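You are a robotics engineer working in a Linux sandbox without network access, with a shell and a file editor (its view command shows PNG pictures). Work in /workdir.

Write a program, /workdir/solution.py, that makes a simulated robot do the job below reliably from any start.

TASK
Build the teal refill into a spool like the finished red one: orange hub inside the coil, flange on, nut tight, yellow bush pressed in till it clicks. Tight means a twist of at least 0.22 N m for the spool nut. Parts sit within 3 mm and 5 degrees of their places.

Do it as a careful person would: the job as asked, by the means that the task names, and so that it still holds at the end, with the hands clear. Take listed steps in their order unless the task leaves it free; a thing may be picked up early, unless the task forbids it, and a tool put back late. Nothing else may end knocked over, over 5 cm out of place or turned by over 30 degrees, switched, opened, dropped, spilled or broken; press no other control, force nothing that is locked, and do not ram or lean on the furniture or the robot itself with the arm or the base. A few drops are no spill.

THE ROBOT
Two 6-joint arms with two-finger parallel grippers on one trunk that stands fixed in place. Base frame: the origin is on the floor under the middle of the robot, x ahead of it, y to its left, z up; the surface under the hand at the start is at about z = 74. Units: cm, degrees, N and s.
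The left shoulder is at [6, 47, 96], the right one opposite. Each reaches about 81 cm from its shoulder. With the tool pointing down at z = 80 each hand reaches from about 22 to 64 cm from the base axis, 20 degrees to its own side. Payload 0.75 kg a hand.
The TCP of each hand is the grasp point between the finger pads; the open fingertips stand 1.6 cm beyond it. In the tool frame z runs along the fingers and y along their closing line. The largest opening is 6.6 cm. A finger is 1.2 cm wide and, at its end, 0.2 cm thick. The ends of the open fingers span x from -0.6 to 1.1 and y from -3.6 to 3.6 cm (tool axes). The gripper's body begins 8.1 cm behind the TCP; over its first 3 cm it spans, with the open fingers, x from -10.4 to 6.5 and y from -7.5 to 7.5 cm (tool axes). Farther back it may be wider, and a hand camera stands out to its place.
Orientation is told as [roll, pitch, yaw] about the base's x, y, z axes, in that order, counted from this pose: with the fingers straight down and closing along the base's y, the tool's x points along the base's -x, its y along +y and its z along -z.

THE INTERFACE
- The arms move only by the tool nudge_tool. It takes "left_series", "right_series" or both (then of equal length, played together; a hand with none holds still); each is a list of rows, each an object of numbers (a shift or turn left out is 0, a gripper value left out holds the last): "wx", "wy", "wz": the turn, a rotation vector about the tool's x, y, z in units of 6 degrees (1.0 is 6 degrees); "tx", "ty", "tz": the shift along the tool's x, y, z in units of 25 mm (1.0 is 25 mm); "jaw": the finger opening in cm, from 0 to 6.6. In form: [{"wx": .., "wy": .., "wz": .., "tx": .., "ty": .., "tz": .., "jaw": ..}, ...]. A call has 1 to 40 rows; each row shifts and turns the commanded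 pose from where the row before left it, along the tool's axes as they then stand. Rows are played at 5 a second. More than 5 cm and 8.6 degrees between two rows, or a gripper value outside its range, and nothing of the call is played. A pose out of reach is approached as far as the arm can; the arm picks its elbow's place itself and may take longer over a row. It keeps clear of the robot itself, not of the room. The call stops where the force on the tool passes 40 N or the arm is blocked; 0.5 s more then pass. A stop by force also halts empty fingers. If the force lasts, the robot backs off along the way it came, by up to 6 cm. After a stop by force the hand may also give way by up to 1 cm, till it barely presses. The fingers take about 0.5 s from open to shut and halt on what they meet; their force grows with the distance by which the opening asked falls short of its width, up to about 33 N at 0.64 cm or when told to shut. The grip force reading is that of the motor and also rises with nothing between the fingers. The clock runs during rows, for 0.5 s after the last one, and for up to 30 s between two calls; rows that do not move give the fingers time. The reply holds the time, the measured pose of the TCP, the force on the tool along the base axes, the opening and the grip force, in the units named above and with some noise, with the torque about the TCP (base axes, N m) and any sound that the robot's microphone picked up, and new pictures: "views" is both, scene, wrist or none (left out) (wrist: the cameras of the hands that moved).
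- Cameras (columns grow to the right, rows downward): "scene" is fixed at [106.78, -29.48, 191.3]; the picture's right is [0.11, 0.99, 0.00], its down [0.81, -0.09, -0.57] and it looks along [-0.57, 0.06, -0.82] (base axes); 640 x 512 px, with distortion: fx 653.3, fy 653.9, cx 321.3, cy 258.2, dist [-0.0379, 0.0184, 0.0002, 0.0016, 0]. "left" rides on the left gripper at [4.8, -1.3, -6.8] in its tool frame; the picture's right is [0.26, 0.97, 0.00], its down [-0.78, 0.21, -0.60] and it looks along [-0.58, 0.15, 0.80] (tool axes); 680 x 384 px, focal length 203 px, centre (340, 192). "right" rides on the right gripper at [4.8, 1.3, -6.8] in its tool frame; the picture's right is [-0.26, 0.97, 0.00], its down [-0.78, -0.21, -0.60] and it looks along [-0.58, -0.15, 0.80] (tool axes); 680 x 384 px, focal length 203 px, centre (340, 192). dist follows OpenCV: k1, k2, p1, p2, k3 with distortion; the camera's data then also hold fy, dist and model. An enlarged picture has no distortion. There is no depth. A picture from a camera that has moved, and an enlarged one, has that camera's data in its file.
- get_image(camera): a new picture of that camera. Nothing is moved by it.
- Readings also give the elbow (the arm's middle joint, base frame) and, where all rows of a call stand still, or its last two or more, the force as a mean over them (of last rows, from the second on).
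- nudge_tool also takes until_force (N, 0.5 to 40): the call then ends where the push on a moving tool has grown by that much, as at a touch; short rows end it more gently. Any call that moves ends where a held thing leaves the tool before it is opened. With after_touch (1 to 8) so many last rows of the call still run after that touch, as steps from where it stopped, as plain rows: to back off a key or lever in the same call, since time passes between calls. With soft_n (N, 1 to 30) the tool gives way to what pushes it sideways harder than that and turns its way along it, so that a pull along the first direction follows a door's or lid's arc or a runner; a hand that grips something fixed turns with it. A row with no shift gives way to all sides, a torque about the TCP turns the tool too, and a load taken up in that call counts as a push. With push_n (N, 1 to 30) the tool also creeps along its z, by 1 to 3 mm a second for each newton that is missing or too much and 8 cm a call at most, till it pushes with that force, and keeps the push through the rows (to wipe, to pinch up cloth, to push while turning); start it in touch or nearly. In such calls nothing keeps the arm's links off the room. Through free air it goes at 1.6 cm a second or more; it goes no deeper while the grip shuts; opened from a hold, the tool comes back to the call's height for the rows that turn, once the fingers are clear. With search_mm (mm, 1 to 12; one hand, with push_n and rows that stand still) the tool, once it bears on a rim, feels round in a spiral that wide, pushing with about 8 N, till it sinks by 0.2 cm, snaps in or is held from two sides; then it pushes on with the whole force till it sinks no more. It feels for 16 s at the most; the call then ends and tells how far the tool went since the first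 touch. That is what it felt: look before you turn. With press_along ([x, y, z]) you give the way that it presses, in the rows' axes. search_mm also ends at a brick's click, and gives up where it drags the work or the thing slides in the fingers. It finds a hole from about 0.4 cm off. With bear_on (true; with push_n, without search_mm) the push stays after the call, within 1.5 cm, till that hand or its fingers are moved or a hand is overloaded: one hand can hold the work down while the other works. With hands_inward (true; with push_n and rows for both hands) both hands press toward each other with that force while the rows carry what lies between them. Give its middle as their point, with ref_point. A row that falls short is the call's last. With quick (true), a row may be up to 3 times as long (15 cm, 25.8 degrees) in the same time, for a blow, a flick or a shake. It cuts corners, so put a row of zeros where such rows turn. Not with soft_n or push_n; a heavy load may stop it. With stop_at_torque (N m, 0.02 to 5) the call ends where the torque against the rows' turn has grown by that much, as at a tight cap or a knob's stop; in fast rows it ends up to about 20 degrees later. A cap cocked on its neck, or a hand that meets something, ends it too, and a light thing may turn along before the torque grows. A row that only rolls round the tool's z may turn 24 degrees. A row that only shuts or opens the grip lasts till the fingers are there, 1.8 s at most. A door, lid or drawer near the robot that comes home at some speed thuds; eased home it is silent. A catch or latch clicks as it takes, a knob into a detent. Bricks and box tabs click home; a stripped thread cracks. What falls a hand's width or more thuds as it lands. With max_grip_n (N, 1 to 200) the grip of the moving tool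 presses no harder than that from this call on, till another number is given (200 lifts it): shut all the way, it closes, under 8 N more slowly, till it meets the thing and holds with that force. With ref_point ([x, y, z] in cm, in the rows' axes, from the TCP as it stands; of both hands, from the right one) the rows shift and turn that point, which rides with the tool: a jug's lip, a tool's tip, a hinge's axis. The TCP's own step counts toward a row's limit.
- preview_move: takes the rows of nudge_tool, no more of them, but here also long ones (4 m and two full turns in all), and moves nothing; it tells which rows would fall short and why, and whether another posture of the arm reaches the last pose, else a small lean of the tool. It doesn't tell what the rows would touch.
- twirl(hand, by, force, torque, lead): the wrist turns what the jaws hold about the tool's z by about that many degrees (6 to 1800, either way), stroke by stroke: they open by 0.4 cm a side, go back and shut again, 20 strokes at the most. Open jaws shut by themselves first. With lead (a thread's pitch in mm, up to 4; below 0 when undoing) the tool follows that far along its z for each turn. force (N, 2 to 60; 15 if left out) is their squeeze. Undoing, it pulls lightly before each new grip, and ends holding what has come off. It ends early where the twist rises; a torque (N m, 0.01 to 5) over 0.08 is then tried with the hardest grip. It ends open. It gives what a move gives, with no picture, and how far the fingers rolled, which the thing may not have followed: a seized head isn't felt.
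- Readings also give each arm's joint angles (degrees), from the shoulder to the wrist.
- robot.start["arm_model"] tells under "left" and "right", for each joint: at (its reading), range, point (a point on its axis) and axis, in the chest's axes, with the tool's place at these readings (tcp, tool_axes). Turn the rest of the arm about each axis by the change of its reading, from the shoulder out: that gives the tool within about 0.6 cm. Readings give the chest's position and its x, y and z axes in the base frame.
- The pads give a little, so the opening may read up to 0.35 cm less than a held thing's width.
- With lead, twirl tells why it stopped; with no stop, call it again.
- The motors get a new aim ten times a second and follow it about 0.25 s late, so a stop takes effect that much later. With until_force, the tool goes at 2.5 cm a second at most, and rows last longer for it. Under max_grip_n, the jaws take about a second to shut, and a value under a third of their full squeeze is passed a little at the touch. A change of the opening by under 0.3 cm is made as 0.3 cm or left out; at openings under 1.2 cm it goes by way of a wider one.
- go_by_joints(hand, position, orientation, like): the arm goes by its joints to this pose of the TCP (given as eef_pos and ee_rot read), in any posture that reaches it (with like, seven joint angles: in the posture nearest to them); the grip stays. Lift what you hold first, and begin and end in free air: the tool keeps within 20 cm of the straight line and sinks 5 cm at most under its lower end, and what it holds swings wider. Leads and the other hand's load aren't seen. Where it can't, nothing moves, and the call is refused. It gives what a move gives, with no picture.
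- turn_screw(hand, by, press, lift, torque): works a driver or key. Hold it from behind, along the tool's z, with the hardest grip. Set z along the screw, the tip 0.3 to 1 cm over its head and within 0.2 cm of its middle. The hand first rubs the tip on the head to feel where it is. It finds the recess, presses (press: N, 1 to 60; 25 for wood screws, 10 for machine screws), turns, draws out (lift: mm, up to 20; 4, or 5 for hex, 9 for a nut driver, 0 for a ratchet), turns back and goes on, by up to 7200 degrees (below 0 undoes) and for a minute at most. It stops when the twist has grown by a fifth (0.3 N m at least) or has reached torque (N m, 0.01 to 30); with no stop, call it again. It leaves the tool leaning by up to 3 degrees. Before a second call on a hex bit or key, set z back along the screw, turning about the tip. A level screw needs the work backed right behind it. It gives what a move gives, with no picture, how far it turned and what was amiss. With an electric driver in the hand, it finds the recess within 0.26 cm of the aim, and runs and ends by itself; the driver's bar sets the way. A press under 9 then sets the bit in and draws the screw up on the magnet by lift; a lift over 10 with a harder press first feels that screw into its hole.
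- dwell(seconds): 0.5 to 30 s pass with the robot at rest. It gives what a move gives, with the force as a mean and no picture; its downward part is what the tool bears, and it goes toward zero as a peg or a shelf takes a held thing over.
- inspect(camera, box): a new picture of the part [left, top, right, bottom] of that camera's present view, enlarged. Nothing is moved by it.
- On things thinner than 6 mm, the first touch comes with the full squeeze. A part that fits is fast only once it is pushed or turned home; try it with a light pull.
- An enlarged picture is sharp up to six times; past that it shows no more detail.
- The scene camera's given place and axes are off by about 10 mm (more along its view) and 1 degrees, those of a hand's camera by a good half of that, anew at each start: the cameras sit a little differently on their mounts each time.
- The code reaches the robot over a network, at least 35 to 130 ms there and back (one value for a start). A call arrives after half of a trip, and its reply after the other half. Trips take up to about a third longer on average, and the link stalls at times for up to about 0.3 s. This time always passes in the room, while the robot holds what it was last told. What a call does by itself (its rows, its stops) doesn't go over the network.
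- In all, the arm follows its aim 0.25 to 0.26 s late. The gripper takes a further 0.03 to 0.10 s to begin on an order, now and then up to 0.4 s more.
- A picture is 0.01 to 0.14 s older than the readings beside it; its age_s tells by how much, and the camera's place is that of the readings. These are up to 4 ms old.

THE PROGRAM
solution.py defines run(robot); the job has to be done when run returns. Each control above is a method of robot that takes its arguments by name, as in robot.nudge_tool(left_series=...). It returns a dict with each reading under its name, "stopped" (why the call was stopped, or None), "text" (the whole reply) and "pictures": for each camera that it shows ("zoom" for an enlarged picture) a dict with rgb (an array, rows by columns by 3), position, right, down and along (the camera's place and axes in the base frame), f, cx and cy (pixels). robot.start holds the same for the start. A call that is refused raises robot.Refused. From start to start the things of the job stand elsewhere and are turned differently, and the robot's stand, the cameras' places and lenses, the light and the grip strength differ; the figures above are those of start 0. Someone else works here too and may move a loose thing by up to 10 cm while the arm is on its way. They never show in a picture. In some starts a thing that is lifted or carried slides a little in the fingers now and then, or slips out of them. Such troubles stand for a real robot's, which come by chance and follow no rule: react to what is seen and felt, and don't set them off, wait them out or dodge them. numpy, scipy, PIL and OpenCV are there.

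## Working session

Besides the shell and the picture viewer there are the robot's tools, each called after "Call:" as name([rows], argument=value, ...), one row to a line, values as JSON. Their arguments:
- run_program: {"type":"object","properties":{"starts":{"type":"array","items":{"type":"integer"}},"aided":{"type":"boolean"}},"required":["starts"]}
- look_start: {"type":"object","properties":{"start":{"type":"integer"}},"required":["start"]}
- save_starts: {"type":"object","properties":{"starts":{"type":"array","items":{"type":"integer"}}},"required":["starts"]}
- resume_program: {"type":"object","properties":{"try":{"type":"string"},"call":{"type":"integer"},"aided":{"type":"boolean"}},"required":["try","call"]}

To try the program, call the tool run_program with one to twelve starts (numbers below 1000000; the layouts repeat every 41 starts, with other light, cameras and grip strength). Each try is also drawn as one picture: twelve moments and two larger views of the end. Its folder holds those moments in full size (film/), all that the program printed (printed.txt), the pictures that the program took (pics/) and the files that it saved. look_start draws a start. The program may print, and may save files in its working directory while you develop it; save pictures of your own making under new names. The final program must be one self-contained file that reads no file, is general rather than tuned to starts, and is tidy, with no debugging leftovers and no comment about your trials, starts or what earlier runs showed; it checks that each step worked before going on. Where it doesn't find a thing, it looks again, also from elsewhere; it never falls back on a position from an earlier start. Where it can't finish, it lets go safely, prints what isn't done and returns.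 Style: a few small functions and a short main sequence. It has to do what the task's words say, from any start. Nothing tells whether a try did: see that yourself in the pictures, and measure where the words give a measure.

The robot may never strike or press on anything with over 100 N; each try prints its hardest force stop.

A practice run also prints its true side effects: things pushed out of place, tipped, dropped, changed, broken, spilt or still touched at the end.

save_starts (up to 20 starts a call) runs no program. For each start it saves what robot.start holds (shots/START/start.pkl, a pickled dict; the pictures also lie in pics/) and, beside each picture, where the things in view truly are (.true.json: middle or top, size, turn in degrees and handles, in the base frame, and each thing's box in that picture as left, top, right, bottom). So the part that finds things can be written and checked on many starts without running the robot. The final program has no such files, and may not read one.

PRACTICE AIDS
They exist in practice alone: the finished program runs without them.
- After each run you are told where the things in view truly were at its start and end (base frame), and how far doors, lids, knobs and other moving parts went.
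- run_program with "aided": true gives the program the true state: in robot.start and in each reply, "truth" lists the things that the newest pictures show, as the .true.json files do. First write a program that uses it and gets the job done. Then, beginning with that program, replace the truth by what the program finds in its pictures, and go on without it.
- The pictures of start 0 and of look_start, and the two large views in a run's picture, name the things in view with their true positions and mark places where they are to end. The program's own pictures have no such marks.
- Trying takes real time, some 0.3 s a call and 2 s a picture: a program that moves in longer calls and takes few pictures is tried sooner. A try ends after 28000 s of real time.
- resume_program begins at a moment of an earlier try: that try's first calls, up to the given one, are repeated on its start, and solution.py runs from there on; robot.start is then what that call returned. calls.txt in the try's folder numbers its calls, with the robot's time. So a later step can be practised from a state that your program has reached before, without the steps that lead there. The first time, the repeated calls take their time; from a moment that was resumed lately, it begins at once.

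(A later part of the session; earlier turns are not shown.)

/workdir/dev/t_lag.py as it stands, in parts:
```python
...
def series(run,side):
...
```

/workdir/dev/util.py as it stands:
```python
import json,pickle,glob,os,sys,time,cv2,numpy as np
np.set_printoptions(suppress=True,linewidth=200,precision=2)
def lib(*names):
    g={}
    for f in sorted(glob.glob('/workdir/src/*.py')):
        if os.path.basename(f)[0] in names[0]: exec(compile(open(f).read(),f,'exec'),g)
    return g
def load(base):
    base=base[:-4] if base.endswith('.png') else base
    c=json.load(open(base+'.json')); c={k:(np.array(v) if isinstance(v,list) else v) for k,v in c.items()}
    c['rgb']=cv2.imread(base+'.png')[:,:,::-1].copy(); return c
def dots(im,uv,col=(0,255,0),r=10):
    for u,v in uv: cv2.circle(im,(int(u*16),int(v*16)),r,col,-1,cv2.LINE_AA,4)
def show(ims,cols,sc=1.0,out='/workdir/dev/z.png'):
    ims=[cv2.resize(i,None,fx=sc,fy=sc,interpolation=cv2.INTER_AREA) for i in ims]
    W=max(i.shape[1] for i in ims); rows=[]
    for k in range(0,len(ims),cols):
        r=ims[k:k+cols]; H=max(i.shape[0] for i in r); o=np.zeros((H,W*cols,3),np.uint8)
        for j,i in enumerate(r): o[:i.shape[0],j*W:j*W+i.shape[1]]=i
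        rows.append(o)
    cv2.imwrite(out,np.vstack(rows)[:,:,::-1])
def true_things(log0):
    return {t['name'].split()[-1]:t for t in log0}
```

View /workdir/dev/z.png

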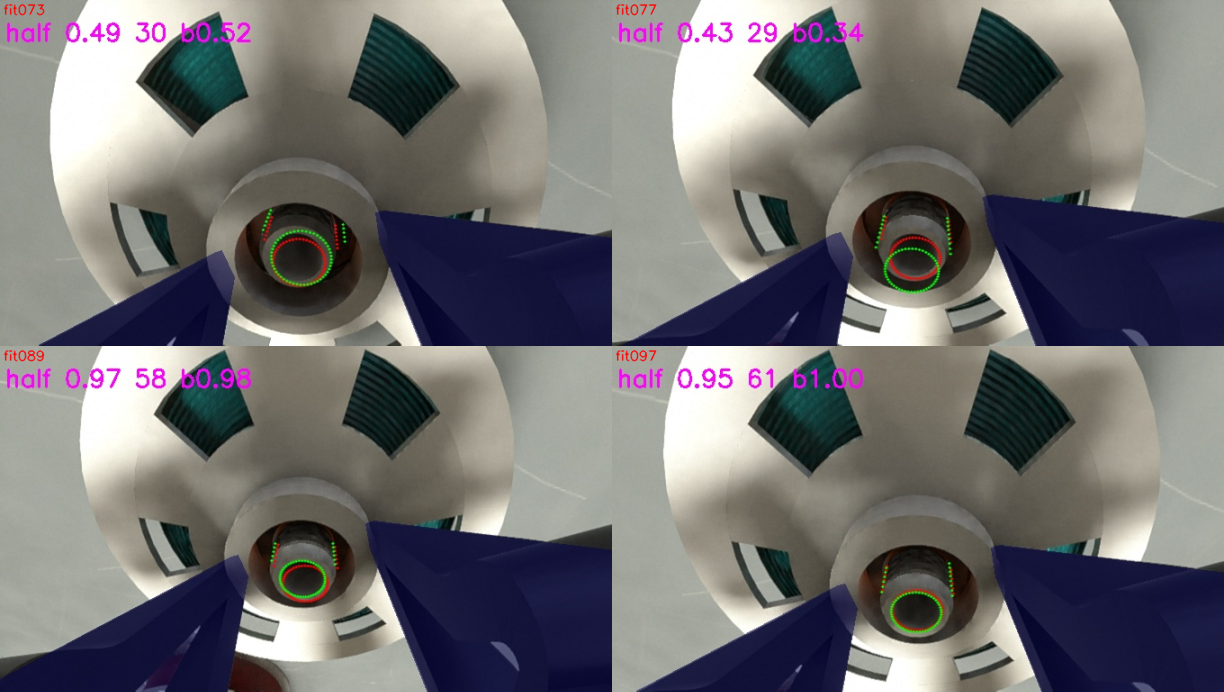

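```bash
cd /workdir; cat dev/t_lag.py; ls shots | head -30 | tr '\n' ' '
```

```text
import sys; sys.path.insert(0,'/workdir/dev')
from util import *
globals().update(lib('abc'))
class R: pass
def moves(run):
    f=open(run+'/moves.pkl','rb')
    while True:
        try: yield pickle.load(f)
        except EOFError: return
def series(run,side):
    s=int(run.split('start')[-1]); r=R(); r.start=pickle.load(open(f'shots/{s%41}/start.pkl','rb')); a=Arm(r,side)
    C=None; out=[]
    for n,fn,sd,k,o in moves(run):
        if sd!=side: continue
        if fn!='nudge_tool' or o['stopped']: break
        a.read(o); q=a.joints
        if C is None: C=a.forward(q)[0]; qp=q; qcp=q; continue
        for r_ in k[side+'_series']:
            C=C@make_pose([2.5*r_.get(x,0) for x in('tx','ty','tz')],turn(np.radians([6*r_.get(x,0) for x in('wx','wy','wz')])))
        qc=a.inverse(C,q); Wr=np.r_[np.array(o[side+'_ft_force'])/100,o[side+'_ft_torque']]
        out.append(np.r_[n,np.degrees(np.r_[qc-qcp,q-qp]),a.forward(q)[1].T@Wr]); qp=q;qcp=qc
    return np.array(out)
if __name__=='__main__':
    D=series(sys.argv[1],'right')
    for d in D:
        if int(sys.argv[2])<=d[0]<=int(sys.argv[3]): print('%3d'%d[0],' | '.join('%6.2f %6.2f %5.2f'%(d[1+j],d[7+j],d[13+j]) for j in range(6)))
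0 1 10 11 12 13 14 15 16 17 18 19 2 3 4 5 6 7 8 9 
```

```bash
cd /workdir; python3 dev/t_lag.py runs/019_start0 172 232; cat > dev/t_lag2.py <<'EOF'
import sys; sys.path.insert(0,'/workdir/dev')
from t_lag import *
for run in sys.argv[1:]:
    D=series(run,'right'); D=D[D[:,0]<430]
    out=[]
    for j in range(6):
        c,q=D[:,1+j],D[:,7+j]; v=[]; last=0
        for k in range(len(c)):
            if abs(q[k])>0.15 and np.sign(q[k])==np.sign(c[k]):
                if last and np.sign(q[k])!=last and abs(q[k])<6 and abs(q[k-1])>0.15: v.append((c[k]-q[k])*np.sign(q[k])/2)
                last=np.sign(q[k])
        out.append('%.2f+-%.2f(%d)'%(np.median(v),np.percentile(np.abs(v-np.median(v)),70),len(v)) if v else '-')
    print(run,len(D),*out)
EOF
python3 dev/t_lag2.py runs/019_* runs/018_* runs/014_start85
```

```text
173   0.03   0.12  0.11 |   3.18   2.97 -2.03 |   2.66   2.18 -1.73 |   0.35  -0.02 -0.06 |  -5.51  -5.54 -0.30 |  -0.55  -0.58 -0.05
177  -0.00   0.05 -0.24 |   1.51   0.46 -8.18 |   0.54   0.35 -4.74 |  -0.00  -0.01 -0.22 |  -2.06  -1.51  0.10 |   0.01  -0.05 -0.01
179   0.00  -0.02  0.48 |  -2.22   0.03  0.67 |  -1.04  -0.08 -3.07 |  -0.02   0.01  0.07 |   1.56   0.54 -2.39 |   0.00  -0.03 -0.05
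180  -0.32  -0.13 -0.05 |  -2.43  -2.11  0.59 |   4.21   3.78 -4.12 |   0.14   0.20 -0.02 |  -4.34  -4.07 -3.01 |  -0.11  -0.04 -0.01
184  -0.00   0.00  0.28 |  -0.31  -0.37  3.73 |  -1.00  -0.13  1.93 |  -0.01  -0.08  0.04 |   0.00  -0.21 -0.14 |   2.15   2.14 -0.04
185  -0.00  -0.15  0.04 |   2.72   0.49 -6.00 |   1.26   0.05 -2.46 |  -0.00   0.20  0.11 |  -2.02  -1.35  0.82 |   0.00  -0.16 -0.04
187   0.01   0.07 -0.24 |  -2.15   0.01  2.79 |  -1.04  -0.25  1.38 |  -0.00  -0.21 -0.16 |   1.49   0.86 -0.15 |   0.00   0.29 -0.04
188   0.40   0.41 -0.46 |  -1.07  -0.73  0.87 |   1.99   1.22 -4.16 |  -0.40  -0.38 -0.09 |  -1.25  -0.98 -3.10 |   0.21   0.11  0.02
192  -0.00  -0.00  0.27 |  -0.30  -0.24  1.53 |  -0.00   0.08 -2.46 |  -0.00  -0.09  0.22 |   0.00   0.07 -2.53 |  -1.27  -0.65  0.07
193  -0.00  -0.02  0.46 |  -0.00  -0.06  4.07 |  -0.89  -0.49  2.45 |   0.00   0.05  0.10 |  -0.00   0.15  0.10 |  -0.87  -1.25 -0.02
194   0.00   0.03 -0.09 |   0.00  -0.05  0.46 |   0.98   0.26 -3.84 |   0.01  -0.01 -0.11 |   0.00  -0.01 -2.78 |   0.75   0.34 -0.05
195   0.00   0.01  0.17 |   1.33  -0.05 -1.30 |  -0.00   0.18 -2.06 |  -0.24   0.01 -0.07 |  -0.00  -0.23 -1.03 |   2.10   1.90 -0.06
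196  -0.00  -0.03  0.20 |   0.04   0.00  0.03 |   0.00  -0.02  2.09 |  -0.27  -0.21  0.18 |   0.00   0.53  1.29 |   0.24   0.39  0.03
197  -0.00  -0.00  0.15 |   1.62   0.57 -6.74 |   0.51   0.03 -2.65 |  -0.02   0.03  0.14 |  -2.13  -1.60  0.93 |   0.04   0.09 -0.05
199   0.01  -0.00  0.29 |  -2.18  -0.05  2.11 |  -0.98   0.04 -0.66 |   0.17   0.03  0.08 |   1.46   0.21 -1.43 |  -0.42  -0.22 -0.01
200  -0.39  -0.14  0.52 |  -0.70  -0.23  0.13 |   1.16   0.49 -4.86 |   0.21  -0.06  0.03 |   0.24   0.54 -3.33 |  -0.18  -0.01 -0.07
204  -0.00  -0.25  0.30 |  -0.31  -0.42  2.79 |  -1.04  -0.20  0.88 |  -0.01   0.24 -0.00 |  -0.00  -0.00 -0.23 |   1.44   1.12 -0.08
205   0.00   0.00  0.11 |  -0.00  -0.04  3.28 |  -0.08  -0.03  1.23 |   0.41   0.12 -0.10 |  -0.00  -0.03 -0.23 |  -2.44  -2.16 -0.06
206  -0.00  -0.11  0.22 |   0.00  -0.07  3.23 |  -0.00  -0.17  2.44 |   0.29   0.72  0.00 |  -0.00   0.02  0.49 |  -0.00  -0.51 -0.00
207  -0.01   0.00 -0.31 |   1.57  -0.02 -0.29 |  -0.01  -0.02  2.00 |   0.02  -0.17 -0.14 |   0.00  -0.04  1.66 |  -1.32  -1.00 -0.00
208  -0.00   0.03  0.37 |   0.41   0.27 -0.90 |  -0.00  -0.08  0.46 |   0.00   0.01  0.03 |  -0.00  -0.11  0.85 |   2.02   1.82 -0.07
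209  -0.00   0.00  0.10 |   1.60   0.54 -9.02 |   1.25   0.15 -4.09 |   0.00  -0.03  0.13 |  -2.39  -1.39  0.74 |  -0.00  -0.09 -0.00
211   0.00  -0.02 -0.11 |  -2.22  -0.02  1.69 |  -1.02   0.01  1.13 |  -0.01  -0.01  0.08 |   1.54   0.40  0.00 |   0.01   0.48  0.05
212   0.63   0.31 -0.18 |  -1.44  -0.85  0.36 |   2.46   1.85 -4.58 |  -1.04  -0.59  0.03 |  -1.45  -0.96 -3.15 |   0.80   0.05  0.04
216   0.00   0.24 -0.37 |  -0.50  -0.47  0.17 |   0.00   0.31 -4.57 |  -0.00  -0.60 -0.05 |   0.00  -0.20 -3.03 |   0.81   1.29  0.02
217  -0.00  -0.01 -0.09 |  -0.32  -0.35  1.19 |   0.00   0.05 -3.73 |  -0.00   0.23  0.02 |   0.00  -0.02 -2.99 |  -1.48  -1.64  0.03
218   0.00   0.03  0.30 |   0.00  -0.02  0.69 |  -0.00  -0.02 -4.14 |  -0.29  -0.40  0.19 |   0.00   0.08 -2.95 |   1.85   1.96  0.05
219   0.00   0.02 -0.05 |   2.93   0.48 -7.11 |   0.53   0.12 -3.66 |  -0.03   0.02 -0.07 |  -2.21  -1.61  0.32 |   0.06  -0.08 -0.06
221  -0.00  -0.03 -0.04 |  -2.12  -0.00  2.41 |  -0.98  -0.04  0.24 |   0.17   0.16 -0.02 |   1.40   0.33 -0.87 |  -0.43  -0.13  0.00
222  -0.42  -0.32  0.30 |  -0.49  -0.06  0.51 |   0.91   0.10 -3.47 |   0.26   0.37  0.03 |   0.54   0.84 -2.79 |  -0.23  -0.64 -0.01
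226  -0.00  -0.05  0.49 |  -0.01  -0.07  3.38 |  -1.29  -0.61  2.11 |   0.45   0.09  0.17 |  -0.01   0.37  0.25 |  -0.69  -0.01  0.01
227   0.00  -0.02 -0.10 |   1.41   0.01  0.60 |  -0.25  -0.11  1.95 |   0.30   0.40 -0.12 |   0.01  -0.32  1.30 |  -0.71  -0.85 -0.03
228  -0.00   0.04 -0.53 |   0.20   0.05  1.01 |  -0.00  -0.04  4.40 |   0.00  -0.11 -0.13 |   0.00  -0.00  2.57 |  -0.56  -0.09  0.03
229   0.00   0.01  0.33 |   0.00   0.03 -1.94 |   0.86   0.32 -1.21 |  -0.00  -0.05  0.23 |   0.00  -0.14 -0.19 |  -0.35  -0.55  0.07
230  -0.00  -0.01 -0.19 |  -1.43   0.00  1.82 |   0.01   0.06 -0.79 |  -0.00   0.23 -0.05 |  -0.00   0.22 -1.38 |   0.89   0.25  0.02
231  -0.00  -0.00  0.19 |   2.68   0.14 -6.38 |   0.41   0.19 -2.14 |  -0.00   0.05  0.11 |  -2.11  -1.53  1.14 |   0.01  -0.04  0.03
runs/019_start0 223 0.05+-0.08(5) 0.97+-0.23(12) 0.36+-0.17(35) 0.00+-0.14(23) 0.13+-0.28(51) 0.08+-0.22(42)
runs/019_start2 179 0.10+-0.02(6) 0.86+-0.20(14) 0.33+-0.19(31) 0.06+-0.06(8) 0.04+-0.24(37) 0.09+-0.15(35)
runs/019_start4 169 0.11+-0.06(6) 0.75+-0.34(13) 0.59+-0.33(18) 0.01+-0.10(18) 0.08+-0.32(27) 0.00+-0.15(27)
runs/019_start5 15 - - 0.25+-0.09(5) - 0.18+-0.00(1) -0.08+-0.07(3)
runs/019_start6 41 0.06+-0.02(4) 0.69+-0.42(4) 0.37+-0.16(12) 0.07+-0.12(5) -0.13+-0.21(5) 0.05+-0.20(12)
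runs/019_start7 194 0.10+-0.03(3) 0.96+-0.21(15) 0.34+-0.18(33) -0.02+-0.13(7) 0.21+-0.20(29) 0.09+-0.15(41)
runs/018_start0 12 0.04+-0.02(2) - 0.25+-0.07(2) 0.03+-0.03(2) 0.16+-0.19(2) 0.07+-0.00(1)
runs/018_start1 13 0.08+-0.00(1) 0.86+-0.13(2) 0.11+-0.14(4) - - 0.15+-0.04(3)
runs/018_start2 184 0.06+-0.04(6) 0.85+-0.23(13) 0.29+-0.11(32) 0.06+-0.10(13) 0.02+-0.25(22) 0.12+-0.13(41)
runs/018_start7 92 0.04+-0.07(2) 0.82+-0.17(9) 0.21+-0.24(12) 0.04+-0.13(9) -0.03+-0.21(8) -0.03+-0.19(25)
runs/014_start85 118 0.08+-0.02(5) 0.52+-0.12(11) 0.39+-0.19(11) 0.01+-0.15(12) 0.20+-0.14(11) 0.07+-0.15(22)
```

```bash
cd /workdir; cat > dev/exp3.py <<'EOF'
import numpy as np
def run(robot):
    f = open("log.txt", "a")
    def T():
        o = robot.get_image(camera="right"); t = {x["name"].split()[-1]: x for x in o["truth"]}
        return "half %s flange %s tilt %s" % (t["half"]["centre"], t["flange"]["centre"], t["flange"]["tilt"])
    def go(rows, **k):
        o = robot.nudge_tool(right_series=rows, **k)
        extra = [l[:250] for l in o["text"].split("\n") if not l.startswith(("clock", "left_", "right", "chest", "stopped"))]
        print("t%.1f %s p%s F%s gap %.2f %s %s %s" % (o["clock"], k, o["right_eef_pos"], o["right_ft_force"], o["right_finger_gap"], T(), o["stopped"] or "", extra or ""), file=f, flush=True)
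        return o
    go([{}])
    go([{}] * 3, push_n=5, search_mm=4)
    go([{}] * 6, push_n=1)
EOF
cp dev/exp3.py solution.py
```

```text
(no output)
```

Call:
resume_program(try="019_start0", call=177, aided=true)

```text
start 0: the program ran to its end; ended at 230 s after 6 calls; force stops 0; side effects: rf flange is still touched; picture: runs/020_start0/film.png
truly, at the start (base frame, cm): empty spool half middle [49.3, -26.8, 77.8], turned 91.0 degrees; teal refill coil middle [43.3, -7.7, 75.8], turned -95.0 degrees; orange hub middle [47.6, 7.0, 76.7], turned -90.0 degrees; top flange middle [43.9, -50.5, 74.9], turned -81.0 degrees; spool nut middle [40.3, 7.0, 75.1], turned -90.0 degrees; yellow bush middle [34.9, 7.0, 75.5], turned -90.0 degrees; purple parts tray middle [42.1, 7.0, 74.7], turned -90.0 degrees; finished red spool middle [69.7, -32.9, 78.3], turned -66.0 degrees
truly, at the end (base frame, cm): empty spool half middle [49.4, -27.0, 77.8], turned 92.0 degrees; teal refill coil middle [49.4, -26.9, 76.2], turned -116.0 degrees; orange hub middle [49.5, -27.0, 77.3], turned -148.0 degrees; top flange middle [49.6, -27.0, 78.9], turned -49.0 degrees; spool nut middle [40.3, 7.0, 75.1], turned -90.0 degrees; yellow bush middle [34.9, 7.0, 75.5], turned -90.0 degrees; finished red spool middle [69.7, -32.9, 78.3], turned -66.0 degrees; purple parts tray middle [42.1, 7.0, 74.7], turned -90.0 degrees
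```

```bash
cd /workdir; cat runs/020_start0/log.txt; echo; sed -n '/SET_DOWN left bush/,/SEARCH/p' runs/019_start4/log.txt | cut -c1-150 | head; grep "^\[3\(1[5-9]\|2[0-8]\)\]" runs/019_start4/calls.log | cut -c1-150;  sed -n '/MOVE_TO_SPOT left bush/,/TAKE_STOCK/p' runs/019_start7/log.txt | cut -c1-150 | tail -14; grep "^\[5\(5[0-9]\|6[0-3]\)\]" runs/019_start7/calls.log | cut -c1-150
```

```text
t220.9 {} p[50.1, -26.56, 81.85] F[1.8, 0.5, 17.2] gap 4.72 half [49.5, -26.7, 77.8] flange [49.8, -26.5, 80.5] tilt 2  
t228.0 {'push_n': 5, 'search_mm': 4} p[49.8, -27.04, 80.32] F[-7.7, -3.8, 0.0] gap 4.72 half [49.4, -27.0, 77.8] flange [49.5, -27.0, 78.9] tilt 0 stopped in row 3 (right hand): it sank and bears again, or is held from two sides; the commanded pose is now the measured one ['the right tool went since the first touch: [-0.28, -0.52, -1.55]']
t230.0 {'push_n': 1} p[49.83, -27.02, 80.32] F[-7.6, -3.3, 4.4] gap 4.72 half [49.4, -27.0, 77.8] flange [49.6, -27.0, 78.9] tilt 0  

[318] SET_DOWN left bush [36.75 -1.75 74.  ]
[324]    settle 5: [-0.18  0.1  -0.52] -> [-0.21  0.22 -0.5 ] [ 1.5  0.7 -0.2]
[325]   !! nudge_tool {} stopped in row 1 (left hand): the force on the tool passed its limit at 41 N (the readings are from after the  []
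[325] TROUBLE in set_down the left hand was stopped: stopped in row 1 (left hand): the force on the tool passed its limit at 41 N (the readings are fr
[325] TROUBLE in move_to_spot the left hand was stopped: stopped in row 1 (left hand): the force on the tool passed its limit at 41 N (the readings ar
[325] TROUBLE in put_on the left hand was stopped: stopped in row 1 (left hand): the force on the tool passed its limit at 41 N (the readings are from
[325] TAKE_STOCK bush
[329] SEARCH bush
[315] t394.4 nudge l n10  p[36.14, -1.58, 86.77] r[-2.4, -0.2, -55.9] F[-12.9, 20.9, -1.2] T[-0.25, -0.05, 0.02] gap 2.23 gf 33.4
[317] t396.7 nudge l n7  p[36.54, -2.35, 78.43] r[-2.8, 0.0, -56.4] F[-10.1, 13.8, 3.6] T[0.26, 0.06, -0.05] gap 2.23 gf 33.2
[319] t399.1 nudge l n7  p[36.49, -2.3, 77.11] r[-2.8, 0.2, -56.3] F[3.7, -6.7, 9.0] T[0.34, 0.14, -0.12] gap 2.23 gf 32.5
[320] t400.3 nudge l n3  p[36.53, -2.32, 77.11] r[-3.2, -0.1, -56.3] F[7.7, -11.3, 14.0] T[0.51, 0.05, -0.04] gap 2.23 gf 33.2
[321] t401.5 nudge l n3  p[36.54, -2.34, 77.11] r[-3.2, -0.6, -56.2] F[7.2, -10.6, 16.6] T[0.44, 0.21, -0.06] gap 2.23 gf 32.8
[322] t402.6 nudge l n3  p[36.54, -2.34, 77.11] r[-3.2, -0.9, -56.1] F[2.2, -1.9, 19.1] T[0.24, 0.24, -0.05] gap 2.22 gf 32.6
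[323] t403.9 nudge l n3  p[36.53, -2.34, 77.11] r[-3.2, -1.2, -56.1] F[9.8, -13.4, 19.7] T[0.47, 0.03, -0.05] gap 2.22 gf 33.4
[324] t405.1 nudge l n3  p[36.5, -2.31, 77.11] r[-3.2, -1.5, -56.0] F[13.8, -19.6, 20.9] T[0.36, 0.08, -0.01] gap 2.22 gf 33.4
[325] t405.9 nudge l n3  p[36.13, -1.74, 76.02] r[-3.0, 0.1, -55.8] F[-0.4, 1.6, 0.6] T[0.03, -0.07, 0.01] gap 3.61 gf 0.0
[326] t407.1 nudge l n3  p[36.24, -1.67, 76.03] r[-3.2, 0.1, -56.0] F[-5.9, 9.9, 0.6] T[-0.07, -0.19, 0.03] gap 5.03 gf 0.0
[327] t409.5 nudge l n9  p[35.6, -0.74, 89.03] r[-3.0, 0.8, -56.6] F[1.1, -1.3, -7.2] T[-0.23, -0.11, 0.04] gap 5.03 gf 0.1
[328] t413.3 nudge l n16  p[28.5, 38.98, 96.78] r[-4.6, -1.4, -15.9] F[9.0, -4.7, 1.1] T[0.0, 0.0, 0.01] gap 5.03 gf 0.0
[541]    settle 1: [ 0.2  -0.04 -0.21] -> [ 0.14  0.05 -0.13] [0.1 0.2 0.5]
[542]    settle 0: [-0.01  0.03  0.07] -> [-0.01  0.03  0.07] [ 0.3 -0.2 -0.3]
[543]    fit189 wrist bush sh0.64 n92 b0.44 reach0.4 d[ 0.06 -0.02 -0.09] tilt[-0.33 -0.14]
[546]    fit190 wrist bush sh0.74 n76 b0.67 reach1.1 d[ 0.05 -0.02  0.15] tilt[-0.    0.24]
[548]    fit191 wrist bush sh0.74 n77 b0.53 reach0.7 d[-0.02 -0.   -0.  ] tilt[0.09 0.74]
[550]    fit192 wrist bush sh0.85 n88 b0.69 reach0.7 d[ 0.01 -0.01 -0.01] tilt[ 0.3  -0.98]
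[552]    fit193 wrist bush sh0.71 n74 b0.42 reach0.7 d[-0.    0.01  0.01] tilt[ 0.29 -0.04]
[552] SET_DOWN left bush [37.25 -1.75 74.  ]
[558]    settle 5: [-0.11  0.37 -0.45] -> [ 0.1   0.   -0.24] [0.5 0.1 0.2]
[562]    fit194 wrist bush sh0.59 n83 b0.67 reach1.8 d[ 0.4  -0.83 -0.85] tilt[-21.02  -5.56]
[562]       REJECTED left bush
[562] TROUBLE in move_to_spot the bush did not stay where it was set down
[562] TROUBLE in put_on the bush did not stay where it was set down
[562] TAKE_STOCK bush
[551] t676.2 nudge l n7  p[36.56, -2.26, 78.17] r[0.3, -4.1, -59.7] F[-3.0, 3.7, 4.0] T[0.24, 0.12, -0.02] gap 2.23 gf 30.9
[553] t678.4 nudge l n6  p[36.76, -2.69, 77.07] r[0.1, -4.7, -59.7] F[-7.6, 10.2, 3.5] T[0.32, 0.07, -0.01] gap 2.23 gf 31.3
[554] t679.5 nudge l n3  p[36.73, -2.64, 76.89] r[0.1, -4.9, -59.7] F[10.0, -16.4, 6.9] T[0.34, 0.18, 0.04] gap 2.23 gf 31.4
[555] t680.7 nudge l n3  p[36.65, -2.57, 76.88] r[0.1, -5.0, -59.8] F[10.3, -18.1, 7.5] T[0.27, 0.1, -0.04] gap 2.23 gf 30.5
[556] t681.9 nudge l n3  p[36.57, -2.34, 76.87] r[0.0, -4.5, -59.9] F[-2.3, 2.0, 8.4] T[-0.2, -0.19, -0.05] gap 2.23 gf 31.1
[557] t683.1 nudge l n3  p[36.56, -2.32, 76.87] r[0.0, -4.5, -59.9] F[3.3, -6.9, 11.8] T[0.22, 0.11, -0.07] gap 2.23 gf 31.4
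[558] t684.3 nudge l n3  p[36.56, -2.31, 76.86] r[0.0, -4.8, -59.8] F[7.7, -11.4, 14.5] T[0.43, 0.22, -0.04] gap 2.23 gf 31.2
[559] t686.1 nudge l n3  p[36.58, -2.3, 76.88] r[0.0, -4.8, -59.9] F[0.4, 1.0, -0.1] T[-0.05, 0.07, 0.0] gap 3.65 gf 0.0
[560] t687.7 nudge l n5  p[36.54, -1.28, 77.28] r[0.0, -2.7, -59.0] F[0.8, -1.8, -7.2] T[-0.34, -0.09, 0.02] gap 3.65 gf 0.0
[561] t689.7 nudge l n7  p[36.62, -1.27, 86.48] r[0.0, -2.7, -59.0] F[1.2, -3.0, -6.7] T[-0.34, -0.08, 0.01] gap 3.65 gf 0.0
[563] t691.4 nudge l n3  p[36.64, -1.25, 86.57] r[0.2, -2.8, -59.0] F[2.7, -5.0, -6.0] T[-0.16, 0.01, -0.03] gap 5.04 gf 0.1
```

```bash
cd /workdir; sed -n '/PUT_ON hub/,/TAKE_STOCK/p' runs/019_start2/log.txt | cut -c1-140 | tail -22; grep "^\[\(9[5-9]\|10[0-4]\)\]" runs/019_start2/calls.log | cut -c1-150;  grep "^\[2\(2[0-9]\|3[0-4]\)\]" runs/019_start6/log.txt | cut -c1-140; sed -n '/^\[291\] TAKE/,/^\[343\] TAKE/p' runs/019_start7/log.txt | cut -c1-140 | head -32
```

```text
[423] LOWER right bush
[425]    fit162 wrist bush sh0.85 n99 b0.71 reach0.7 d[-0.  0.  0.] tilt[-0.01  0.18]
[426]    fit163 wrist flange sh0.93 n143 b0.00 reach0.5 d[-0.04 -0.02 -0.01] tilt[-0.05  0.09]
[427]    fit164 wrist half sh0.00 n0 b0.00 reach0.4 d[0. 0. 0.] tilt[-0.13 -0.02]
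[427]    settle 0: [-0.06  0.02  0.01] -> [-0.06  0.02  0.01] [-0.  -0.2  0. ]
[429]    fit165 wrist bush sh0.81 n94 b0.78 reach0.7 d[ 0.01 -0.   -0.01] tilt[0.09 0.01]
[429]   REL lower bush [ 0.1  -0.01  6.71] [0.23 0.03] | T [0.  0.  6.7] tilt 0 yaw -136.0; half [54.1, -33.2] yaw -103.0
[433]    fit166 wrist flange sh0.95 n159 b0.00 reach1.7 d[ 0.08 -0.   -0.01] tilt[-0.02  0.08]
[434]    fit167 wrist half sh0.00 n0 b0.00 reach0.6 d[0. 0. 0.] tilt[-0.13 -0.02]
[435]    fit168 wrist bush sh0.92 n131 b0.98 reach1.2 d[-0.17  0.    0.02] tilt[0.07 0.66]
[435]   REL confirm bush [-0.05 -0.01  6.73] [0.21 0.66] | T [0.  0.  6.7] tilt 0 yaw -139.0; half [54.1, -33.2] yaw -103.0
[435] PRESS_IN bush
[438]    fit169 wrist flange sh0.94 n176 b0.00 reach0.4 d[-0.04 -0.    0.  ] tilt[-0.02  0.11]
[439]    fit170 wrist half sh0.00 n0 b0.00 reach0.6 d[0. 0. 0.] tilt[-0.13 -0.03]
[441]    fit171 wrist flange sh0.94 n163 b0.00 reach0.4 d[-0.    0.02  0.02] tilt[-0.    0.02]
[442]    fit172 wrist half sh0.00 n0 b0.00 reach0.6 d[0. 0. 0.] tilt[-0.13 -0.03]
[445]    settle 1: [-0.06 -0.01 -0.2 ] -> [-0.1   0.    0.06] [ 0.1 -0.2 -0.1]
[447]   !! nudge_tool {'push_n': 20}  ['heard: snap']
[452]    fit173 wrist flange sh0.92 n159 b0.00 reach2.6 d[ 0.3   0.05 -0.02] tilt[0.02 0.02]
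[453]    fit174 wrist half sh0.00 n0 b0.00 reach0.7 d[0. 0. 0.] tilt[-0.13 -0.03]
[454]    fit175 wrist bush sh0.91 n129 b0.93 reach0.7 d[-0.    0.01 -0.13] tilt[0.13 0.33]
[454]   REL confirm bush [-0.    0.    6.66] [0.11 0.16] | T [0.  0.  6.6] tilt 0 yaw -139.0; half [54.4, -33.1] yaw -104.0
[95] t111.4 nudge l n3  p[28.76, 40.08, 97.04] r[-0.6, -0.6, -17.0] F[0.9, 0.8, 0.1] T[-0.08, -0.02, 0.05] gap 5.2 gf 0.0
[96] t116.0 nudge l n20  p[58.84, 8.09, 86.23] r[0.1, -22.8, -36.2] F[-17.7, 14.7, 0.1] T[-0.04, -0.18, 0.0] gap 5.2 gf 0.2
[98] t117.9 nudge l n4  p[58.17, 8.38, 82.35] r[-1.2, -21.4, -34.9] F[2.5, -1.6, 4.7] T[0.28, 0.2, -0.04] gap 5.2 gf 0.1
[100] t119.5 nudge l n3  p[58.32, 8.54, 82.24] r[-1.4, -21.4, -34.3] F[-16.5, 11.8, 3.3] T[0.14, 0.24, 0.0] gap 5.2 gf 0.0
[101] t121.3 nudge l n6  p[58.35, 8.49, 79.0] r[-1.3, -21.5, -34.9] F[2.9, -2.1, 5.3] T[0.34, 0.27, 0.01] gap 5.2 gf 0.0
[103] t123.1 nudge l n3  p[58.37, 8.48, 78.88] r[-1.2, -21.5, -34.7] F[6.7, -4.8, 5.2] T[0.22, 0.32, -0.05] gap 4.93 gf 32.7
[104] t125.0 nudge l n3  p[58.35, 8.49, 78.88] r[-1.2, -21.4, -34.7] F[-10.1, 7.0, -0.3] T[-0.18, -0.3, 0.01] gap 6.33 gf 0.1
[222]    fit087 wrist nut sh0.71 n131 b1.00 reach1.4 d[-0.39 -0.03  0.21] tilt[0.32 0.24]
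[224]    fit088 wrist nut sh0.08 n14 b0.13 reach0.5 d[0.13 0.45 0.69] tilt[0.01 0.54]
[224] TROUBLE in pick the nut is not where it was
[224] TROUBLE in put_on the nut is not where it was
[224] TAKE_STOCK nut
[228] SEARCH nut
[230]    fit089 scene nut sh0.73 n138 b1.00 reach1.8 d[-0.15 -0.38  0.23] tilt[-0.02  0.29]
[230] SEARCH flange
[232]    fit090 scene flange sh0.96 n283 b0.98 reach1.8 d[ 0.12  0.02 -0.03] tilt[ 0.01 -0.04]
[232] PUT_ON nut
[233] MOVE_TO_SPOT left nut [28.25 -2.   74.  ]
[233] PICK left nut (np.float64(20.10392390448341), 0, 0)
[291] TAKE_STOCK flange
[296] SET_DOWN right flange [ 51.5 -29.5  74. ]
[297]    settle 0: [ 0.03 -0.11 -0.1 ] -> [ 0.03 -0.11 -0.1 ] [ 0.   0.2 -0.1]
[306]    fit107 wrist coil sh0.00 n0 b0.00 reach1.6 d[0. 0. 0.] tilt[-0.03  0.48]
[307]    fit108 wrist half sh0.97 n69 b1.00 reach1.6 d[ 0.05 -0.02  0.01] tilt[-0.67  0.4 ]
[308]    fit109 wrist flange sh0.46 n71 b0.50 reach1.4 d[-0.27 -0.07 -1.38] tilt[-0.72  5.84]
[308] PUT_ON flange
[308] PICK right flange (np.float64(0.0), 0, 0)
[311]    fit110 wrist flange sh0.44 n82 b0.47 reach0.4 d[-0.02  0.07  0.24] tilt[0.22 4.88]
[313]    fit111 wrist flange sh0.47 n63 b0.18 reach0.4 d[ 0.08 -0.02 -0.26] tilt[-0.42  3.06]
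[314]    settle 1: [-0.14 -0.13 -0.8 ] -> [0.07 0.07 0.09] [-0.  -0.  -0.1]
[320]    settle 5: [-0.03 -0.04 -0.29] -> [-0.11 -0.11 -0.31] [-0.3  0.3 -0.2]
[321]    fit112 wrist flange sh0.42 n44 b0.46 reach0.4 d[ 0.07  0.02 -0.07] tilt[-0.84  6.2 ]
[321] TROUBLE in pick the flange is not between the fingers
[321] TROUBLE in put_on the flange is not between the fingers
[321] TAKE_STOCK flange
[328]    fit113 wrist coil sh0.00 n0 b0.00 reach1.2 d[0. 0. 0.] tilt[-0.05  0.46]
[329]    fit114 wrist half sh0.97 n65 b1.00 reach1.2 d[-0.    0.02  0.05] tilt[-0.27  0.44]
[330]    fit115 wrist flange sh0.49 n83 b0.43 reach1.4 d[-0.21 -0.06 -1.36] tilt[-0.49  4.07]
[330] PUT_ON flange
[330] PICK right flange (np.float64(0.0), 0, 0)
[333]    fit116 wrist flange sh0.43 n85 b0.36 reach0.4 d[-0.    0.03  0.03] tilt[-0.22  3.77]
[335]    fit117 wrist flange sh0.48 n63 b0.33 reach0.4 d[-0.01  0.01 -0.18] tilt[0.07 3.98]
[336]    settle 1: [-0.11 -0.22 -0.67] -> [ 0.06 -0.01 -0.05] [-0.2  0.   0.2]
[342]    settle 5: [ 0.02  0.06 -0.35] -> [-0.24 -0.16 -0.36] [-0.9  1.   0.6]
[343]    fit118 wrist flange sh0.46 n58 b0.00 reach0.4 d[ 0.5   0.3  -0.03] tilt[0.59 0.39]
[343]       REJECTED right flange
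[343] TROUBLE in pick the flange is not between the fingers
[343] TROUBLE in put_on the flange is not between the fingers
[343] TAKE_STOCK flange
```

```bash
cd /workdir && ls && cat dev/build.sh && wc -l src/*.py && cat src/a_head.py src/c_arm.py
```

```text
__pycache__
dev
pics
runs
shots
solution.py
src
start0
#!/bin/bash
# build.sh "letters" extra files... -> solution.py
cd /workdir; L=$1; shift
cat src/[$L]_*.py "$@" > solution.py && python3 -m py_compile solution.py
   62 src/a_head.py
  254 src/b_vision.py
  136 src/c_arm.py
  199 src/d_world.py
   69 src/e_survey.py
  180 src/f_grip.py
  274 src/g_job.py
 1174 total
"""Builds the teal refill into a spool: coil, hub, flange, nut and bush go onto the spool half in that order.

Lengths are in cm. A pose is a 4 x 4 matrix; a part's frame has its origin in the middle of its underside.
"""
import itertools
import re

import cv2
import numpy as np
from numpy.linalg import inv, norm
from scipy.spatial.transform import Rotation

UP = np.array([0.0, 0.0, 1.0])
TOOL_DOWN = np.diag([-1.0, 1.0, -1.0])
TABLE_Z = 74.0


class Trouble(Exception):
    """A step that could not be done."""


def require(condition, what):
    if not condition:
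        raise Trouble(what)


def make_pose(position=(0, 0, 0), rotation=np.eye(3)):
    pose = np.eye(4)
    pose[:3, :3], pose[:3, 3] = rotation, position
    return pose


def turn(rotvec):
    return Rotation.from_rotvec(rotvec).as_matrix()


def apply(pose, points):
    return np.asarray(points, float) @ pose[:3, :3].T + pose[:3, 3]


def unit(v):
    return v / (norm(v, axis=-1, keepdims=True) + 1e-12)


def swing(a, b):
    """The smallest rotation vector that takes direction a to direction b."""
    axis = np.cross(unit(a), unit(b))
    return unit(axis) * np.arctan2(norm(axis), unit(a) @ unit(b))


def angle(a, b):
    return np.degrees(norm(swing(a, b)))


def difference(goal, pose):
    """The shift and the rotation vector that take pose to goal."""
    return np.r_[goal[:3, 3] - pose[:3, 3], Rotation.from_matrix(goal[:3, :3] @ pose[:3, :3].T).as_rotvec()]


def raised(pose, height):
    return make_pose(height * UP) @ pose


# ---------------------------------------------------------------- arms

JOINTS = [0, 1, 3, 4, 5, 6]
FRICTION_LAG = np.radians([0.11, 0.62, 0.36, 0.08, 0.13, 0.2])
STEP_SCATTER = np.radians([0.07, 0.08, 0.08, 0.3, 0.3, 0.3])
WRIST_REACH = 58.3


class Arm:
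    """One arm. Its poses are the true ones: the readings with the estimated joint offsets."""

    def __init__(self, robot, side):
        self.robot, self.side = robot, side
        model, chest = robot.start["arm_model"][side], np.array(robot.start["chest position"])
        self.at, self.limits = np.radians(model["at"])[JOINTS], np.radians(model["range"])[JOINTS]
        self.points, self.axes = np.array(model["point"])[JOINTS] + chest, unit(np.array(model["axis"])[JOINTS])
        self.home = make_pose(model["tcp"] + chest, Rotation.from_matrix(np.transpose(model["tool_axes"])).as_matrix())
        self.shoulder = self.points[1]
        self.offsets, self.heading, self.travelled = np.zeros(6), np.zeros(6), 0.0
        self.joints = self.at
        self.read(robot.start)

    def forward(self, joints):
        """The tool's pose and Jacobian."""
        chain, points, axes = np.eye(4), [], []
        for point, axis, rotation in zip(self.points, self.axes, turn(self.axes * (joints - self.at)[:, None])):
            points.append(apply(chain, point))
            axes.append(chain[:3, :3] @ axis)
            chain = chain @ make_pose(point - rotation @ point, rotation)
        pose = chain @ self.home
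        return pose, np.c_[np.cross(axes, pose[:3, 3] - np.array(points)), axes].T

    def inverse(self, goal, joints):
        """The joint angles for a pose, or for the nearest one that the arm reaches."""
        scale = np.repeat([1.0, 20.0], 3)
        for _ in range(40):
            pose, jacobian = self.forward(joints)
            jacobian, miss = scale[:, None] * jacobian, scale * difference(goal, pose)
            if norm(miss) < 1e-3:
                break
            step = np.linalg.solve(jacobian.T @ jacobian + 0.3 * np.eye(6), jacobian.T @ miss)
            joints = np.clip(joints + step / max(1, np.abs(step).max() / 0.3), *self.limits.T)
        return joints

    def read(self, reply):
        self.reply = reply
        rotation = Rotation.from_euler("xyz", reply[self.side + "_ee_rot"], degrees=True).as_matrix() @ TOOL_DOWN
        before = self.joints
        self.joints = self.inverse(make_pose(reply[self.side + "_eef_pos"], rotation),
                                   np.radians(reply[self.side + "_joint angles"])[JOINTS])
        self.travelled += np.abs(self.joints - before).sum()
        self.gap = reply[self.side + "_finger_gap"]
        self.twist = -rotation[:, 2] @ reply[self.side + "_ft_torque"]
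        return reply

    @property
    def pose(self):
        return self.forward(self.joints + self.offsets)[0]

    @property
    def roll(self):
        return np.degrees(self.joints[5])

    def stretch(self, pose):
        """How far the wrist is from the shoulder at this pose of the tool."""
        return norm(apply(pose, [0, 0, -20]) - self.shoulder)

    def play(self, rows, **options):
        for first in range(0, len(rows), 40):
            self.read(self.robot.nudge_tool(**{self.side + "_series": rows[first:first + 40]}, **options))
            if self.reply["stopped"]:
                self.heading = np.zeros(6)
                require(options, f"the {self.side} hand was stopped: {self.reply['stopped']}")
                break
        return self.reply

    def jaw(self, opening, **options):
        return self.play([{"jaw": float(opening)}, {}, {}], **options)

    def roll_to(self, degrees, shift=np.zeros(3), **options):
        """Turns the tool about its own axis till the last joint is at that angle, after a shift."""
        way = degrees - self.roll
        count = int(abs(way) / 23.5) + 1
        first = [row(make_pose(self.pose[:3, :3].T @ shift))] * bool(shift.any())
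        return self.play(first + [{"wz": float(way / count / 6)}] * count + [{}] * 3, **options)

    def ease_off(self, opening):
        """Takes back a push, which would make the freed hand drop, and opens the fingers."""
        self.play([{}] * 6, push_n=1)
        self.play([{"jaw": opening}, {"tz": -0.2}, {}])
        self.heading = np.zeros(6)

    def step(self, change, speed=2.0, **options):
        """Turns the joints by so much, with the tool on a straight line, making up for their friction."""
        heading = np.where(np.abs(change) > 2e-4, np.sign(change), self.heading)
        start, taut, end = (self.forward(self.joints + lag)[0] for lag in (
            self.heading * FRICTION_LAG, heading * FRICTION_LAG, heading * FRICTION_LAG + change))
        way = difference(end, taut)
        count = int(np.ceil(max(norm(way[:3]) / speed, np.degrees(norm(way[3:])) / 5.2, 0.1)))
        shares = np.arange(1, count + 1) / count
        if count > 3:
            shares = (1 - np.cos(np.pi * shares)) / 2
        path = [start, taut] + [make_pose(taut[:3, 3] + s * way[:3], turn(s * way[3:]) @ taut[:3, :3]) for s in shares]
        self.heading = heading
        return self.play([row(inv(a) @ b) for a, b in zip(path, path[1:])] + [{}], **options)

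    def move(self, goal, speed=2.0, **options):
        return self.step(self.inverse(goal, self.joints + self.offsets) - self.offsets - self.joints, speed, **options)

    def settle(self, goal, point, sideways=0.05, upward=0.15, tilt=1.0):
        """Trims the pose till a point (in the tool's frame) is where the goal has it, moving few joints."""
        weights = 1 / np.r_[sideways, sideways, upward, np.radians([tilt, tilt, 4])]
        for _ in range(5):
            pose, jacobian = self.forward(self.joints + self.offsets)
            jacobian[:3] += np.cross(jacobian[3:].T, pose[:3, :3] @ point).T
            jacobian = weights[:, None] * jacobian
            miss = weights * difference(goal @ make_pose(point), pose @ make_pose(point))
            if norm(miss) < 1.5:
                break
            self.step(min((self.trim(jacobian, miss, mask) for mask in range(1, 64)), key=lambda t: t[0])[1])

    def trim(self, jacobian, miss, mask):
        """The cost and the joint changes of a correction by the joints in the bit mask."""
        used = np.array([bool(mask >> k & 1) for k in range(6)])
        change = np.zeros(6)
        change[used] = np.linalg.lstsq(jacobian[:, used], miss, rcond=None)[0]
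        doubt = used * STEP_SCATTER * np.where(np.sign(change) == self.heading, 0.5, 1)
        return norm(miss - jacobian @ change) ** 2 + norm(jacobian * doubt) ** 2, change


def row(motion):
    """A row of nudge_tool for a motion in the tool's frame."""
    values = np.r_[motion[:3, 3] / 2.5, Rotation.from_matrix(motion[:3, :3]).as_rotvec(degrees=True) / 6]
    return dict(zip(("tx", "ty", "tz", "wx", "wy", "wz"), values.tolist()))
```

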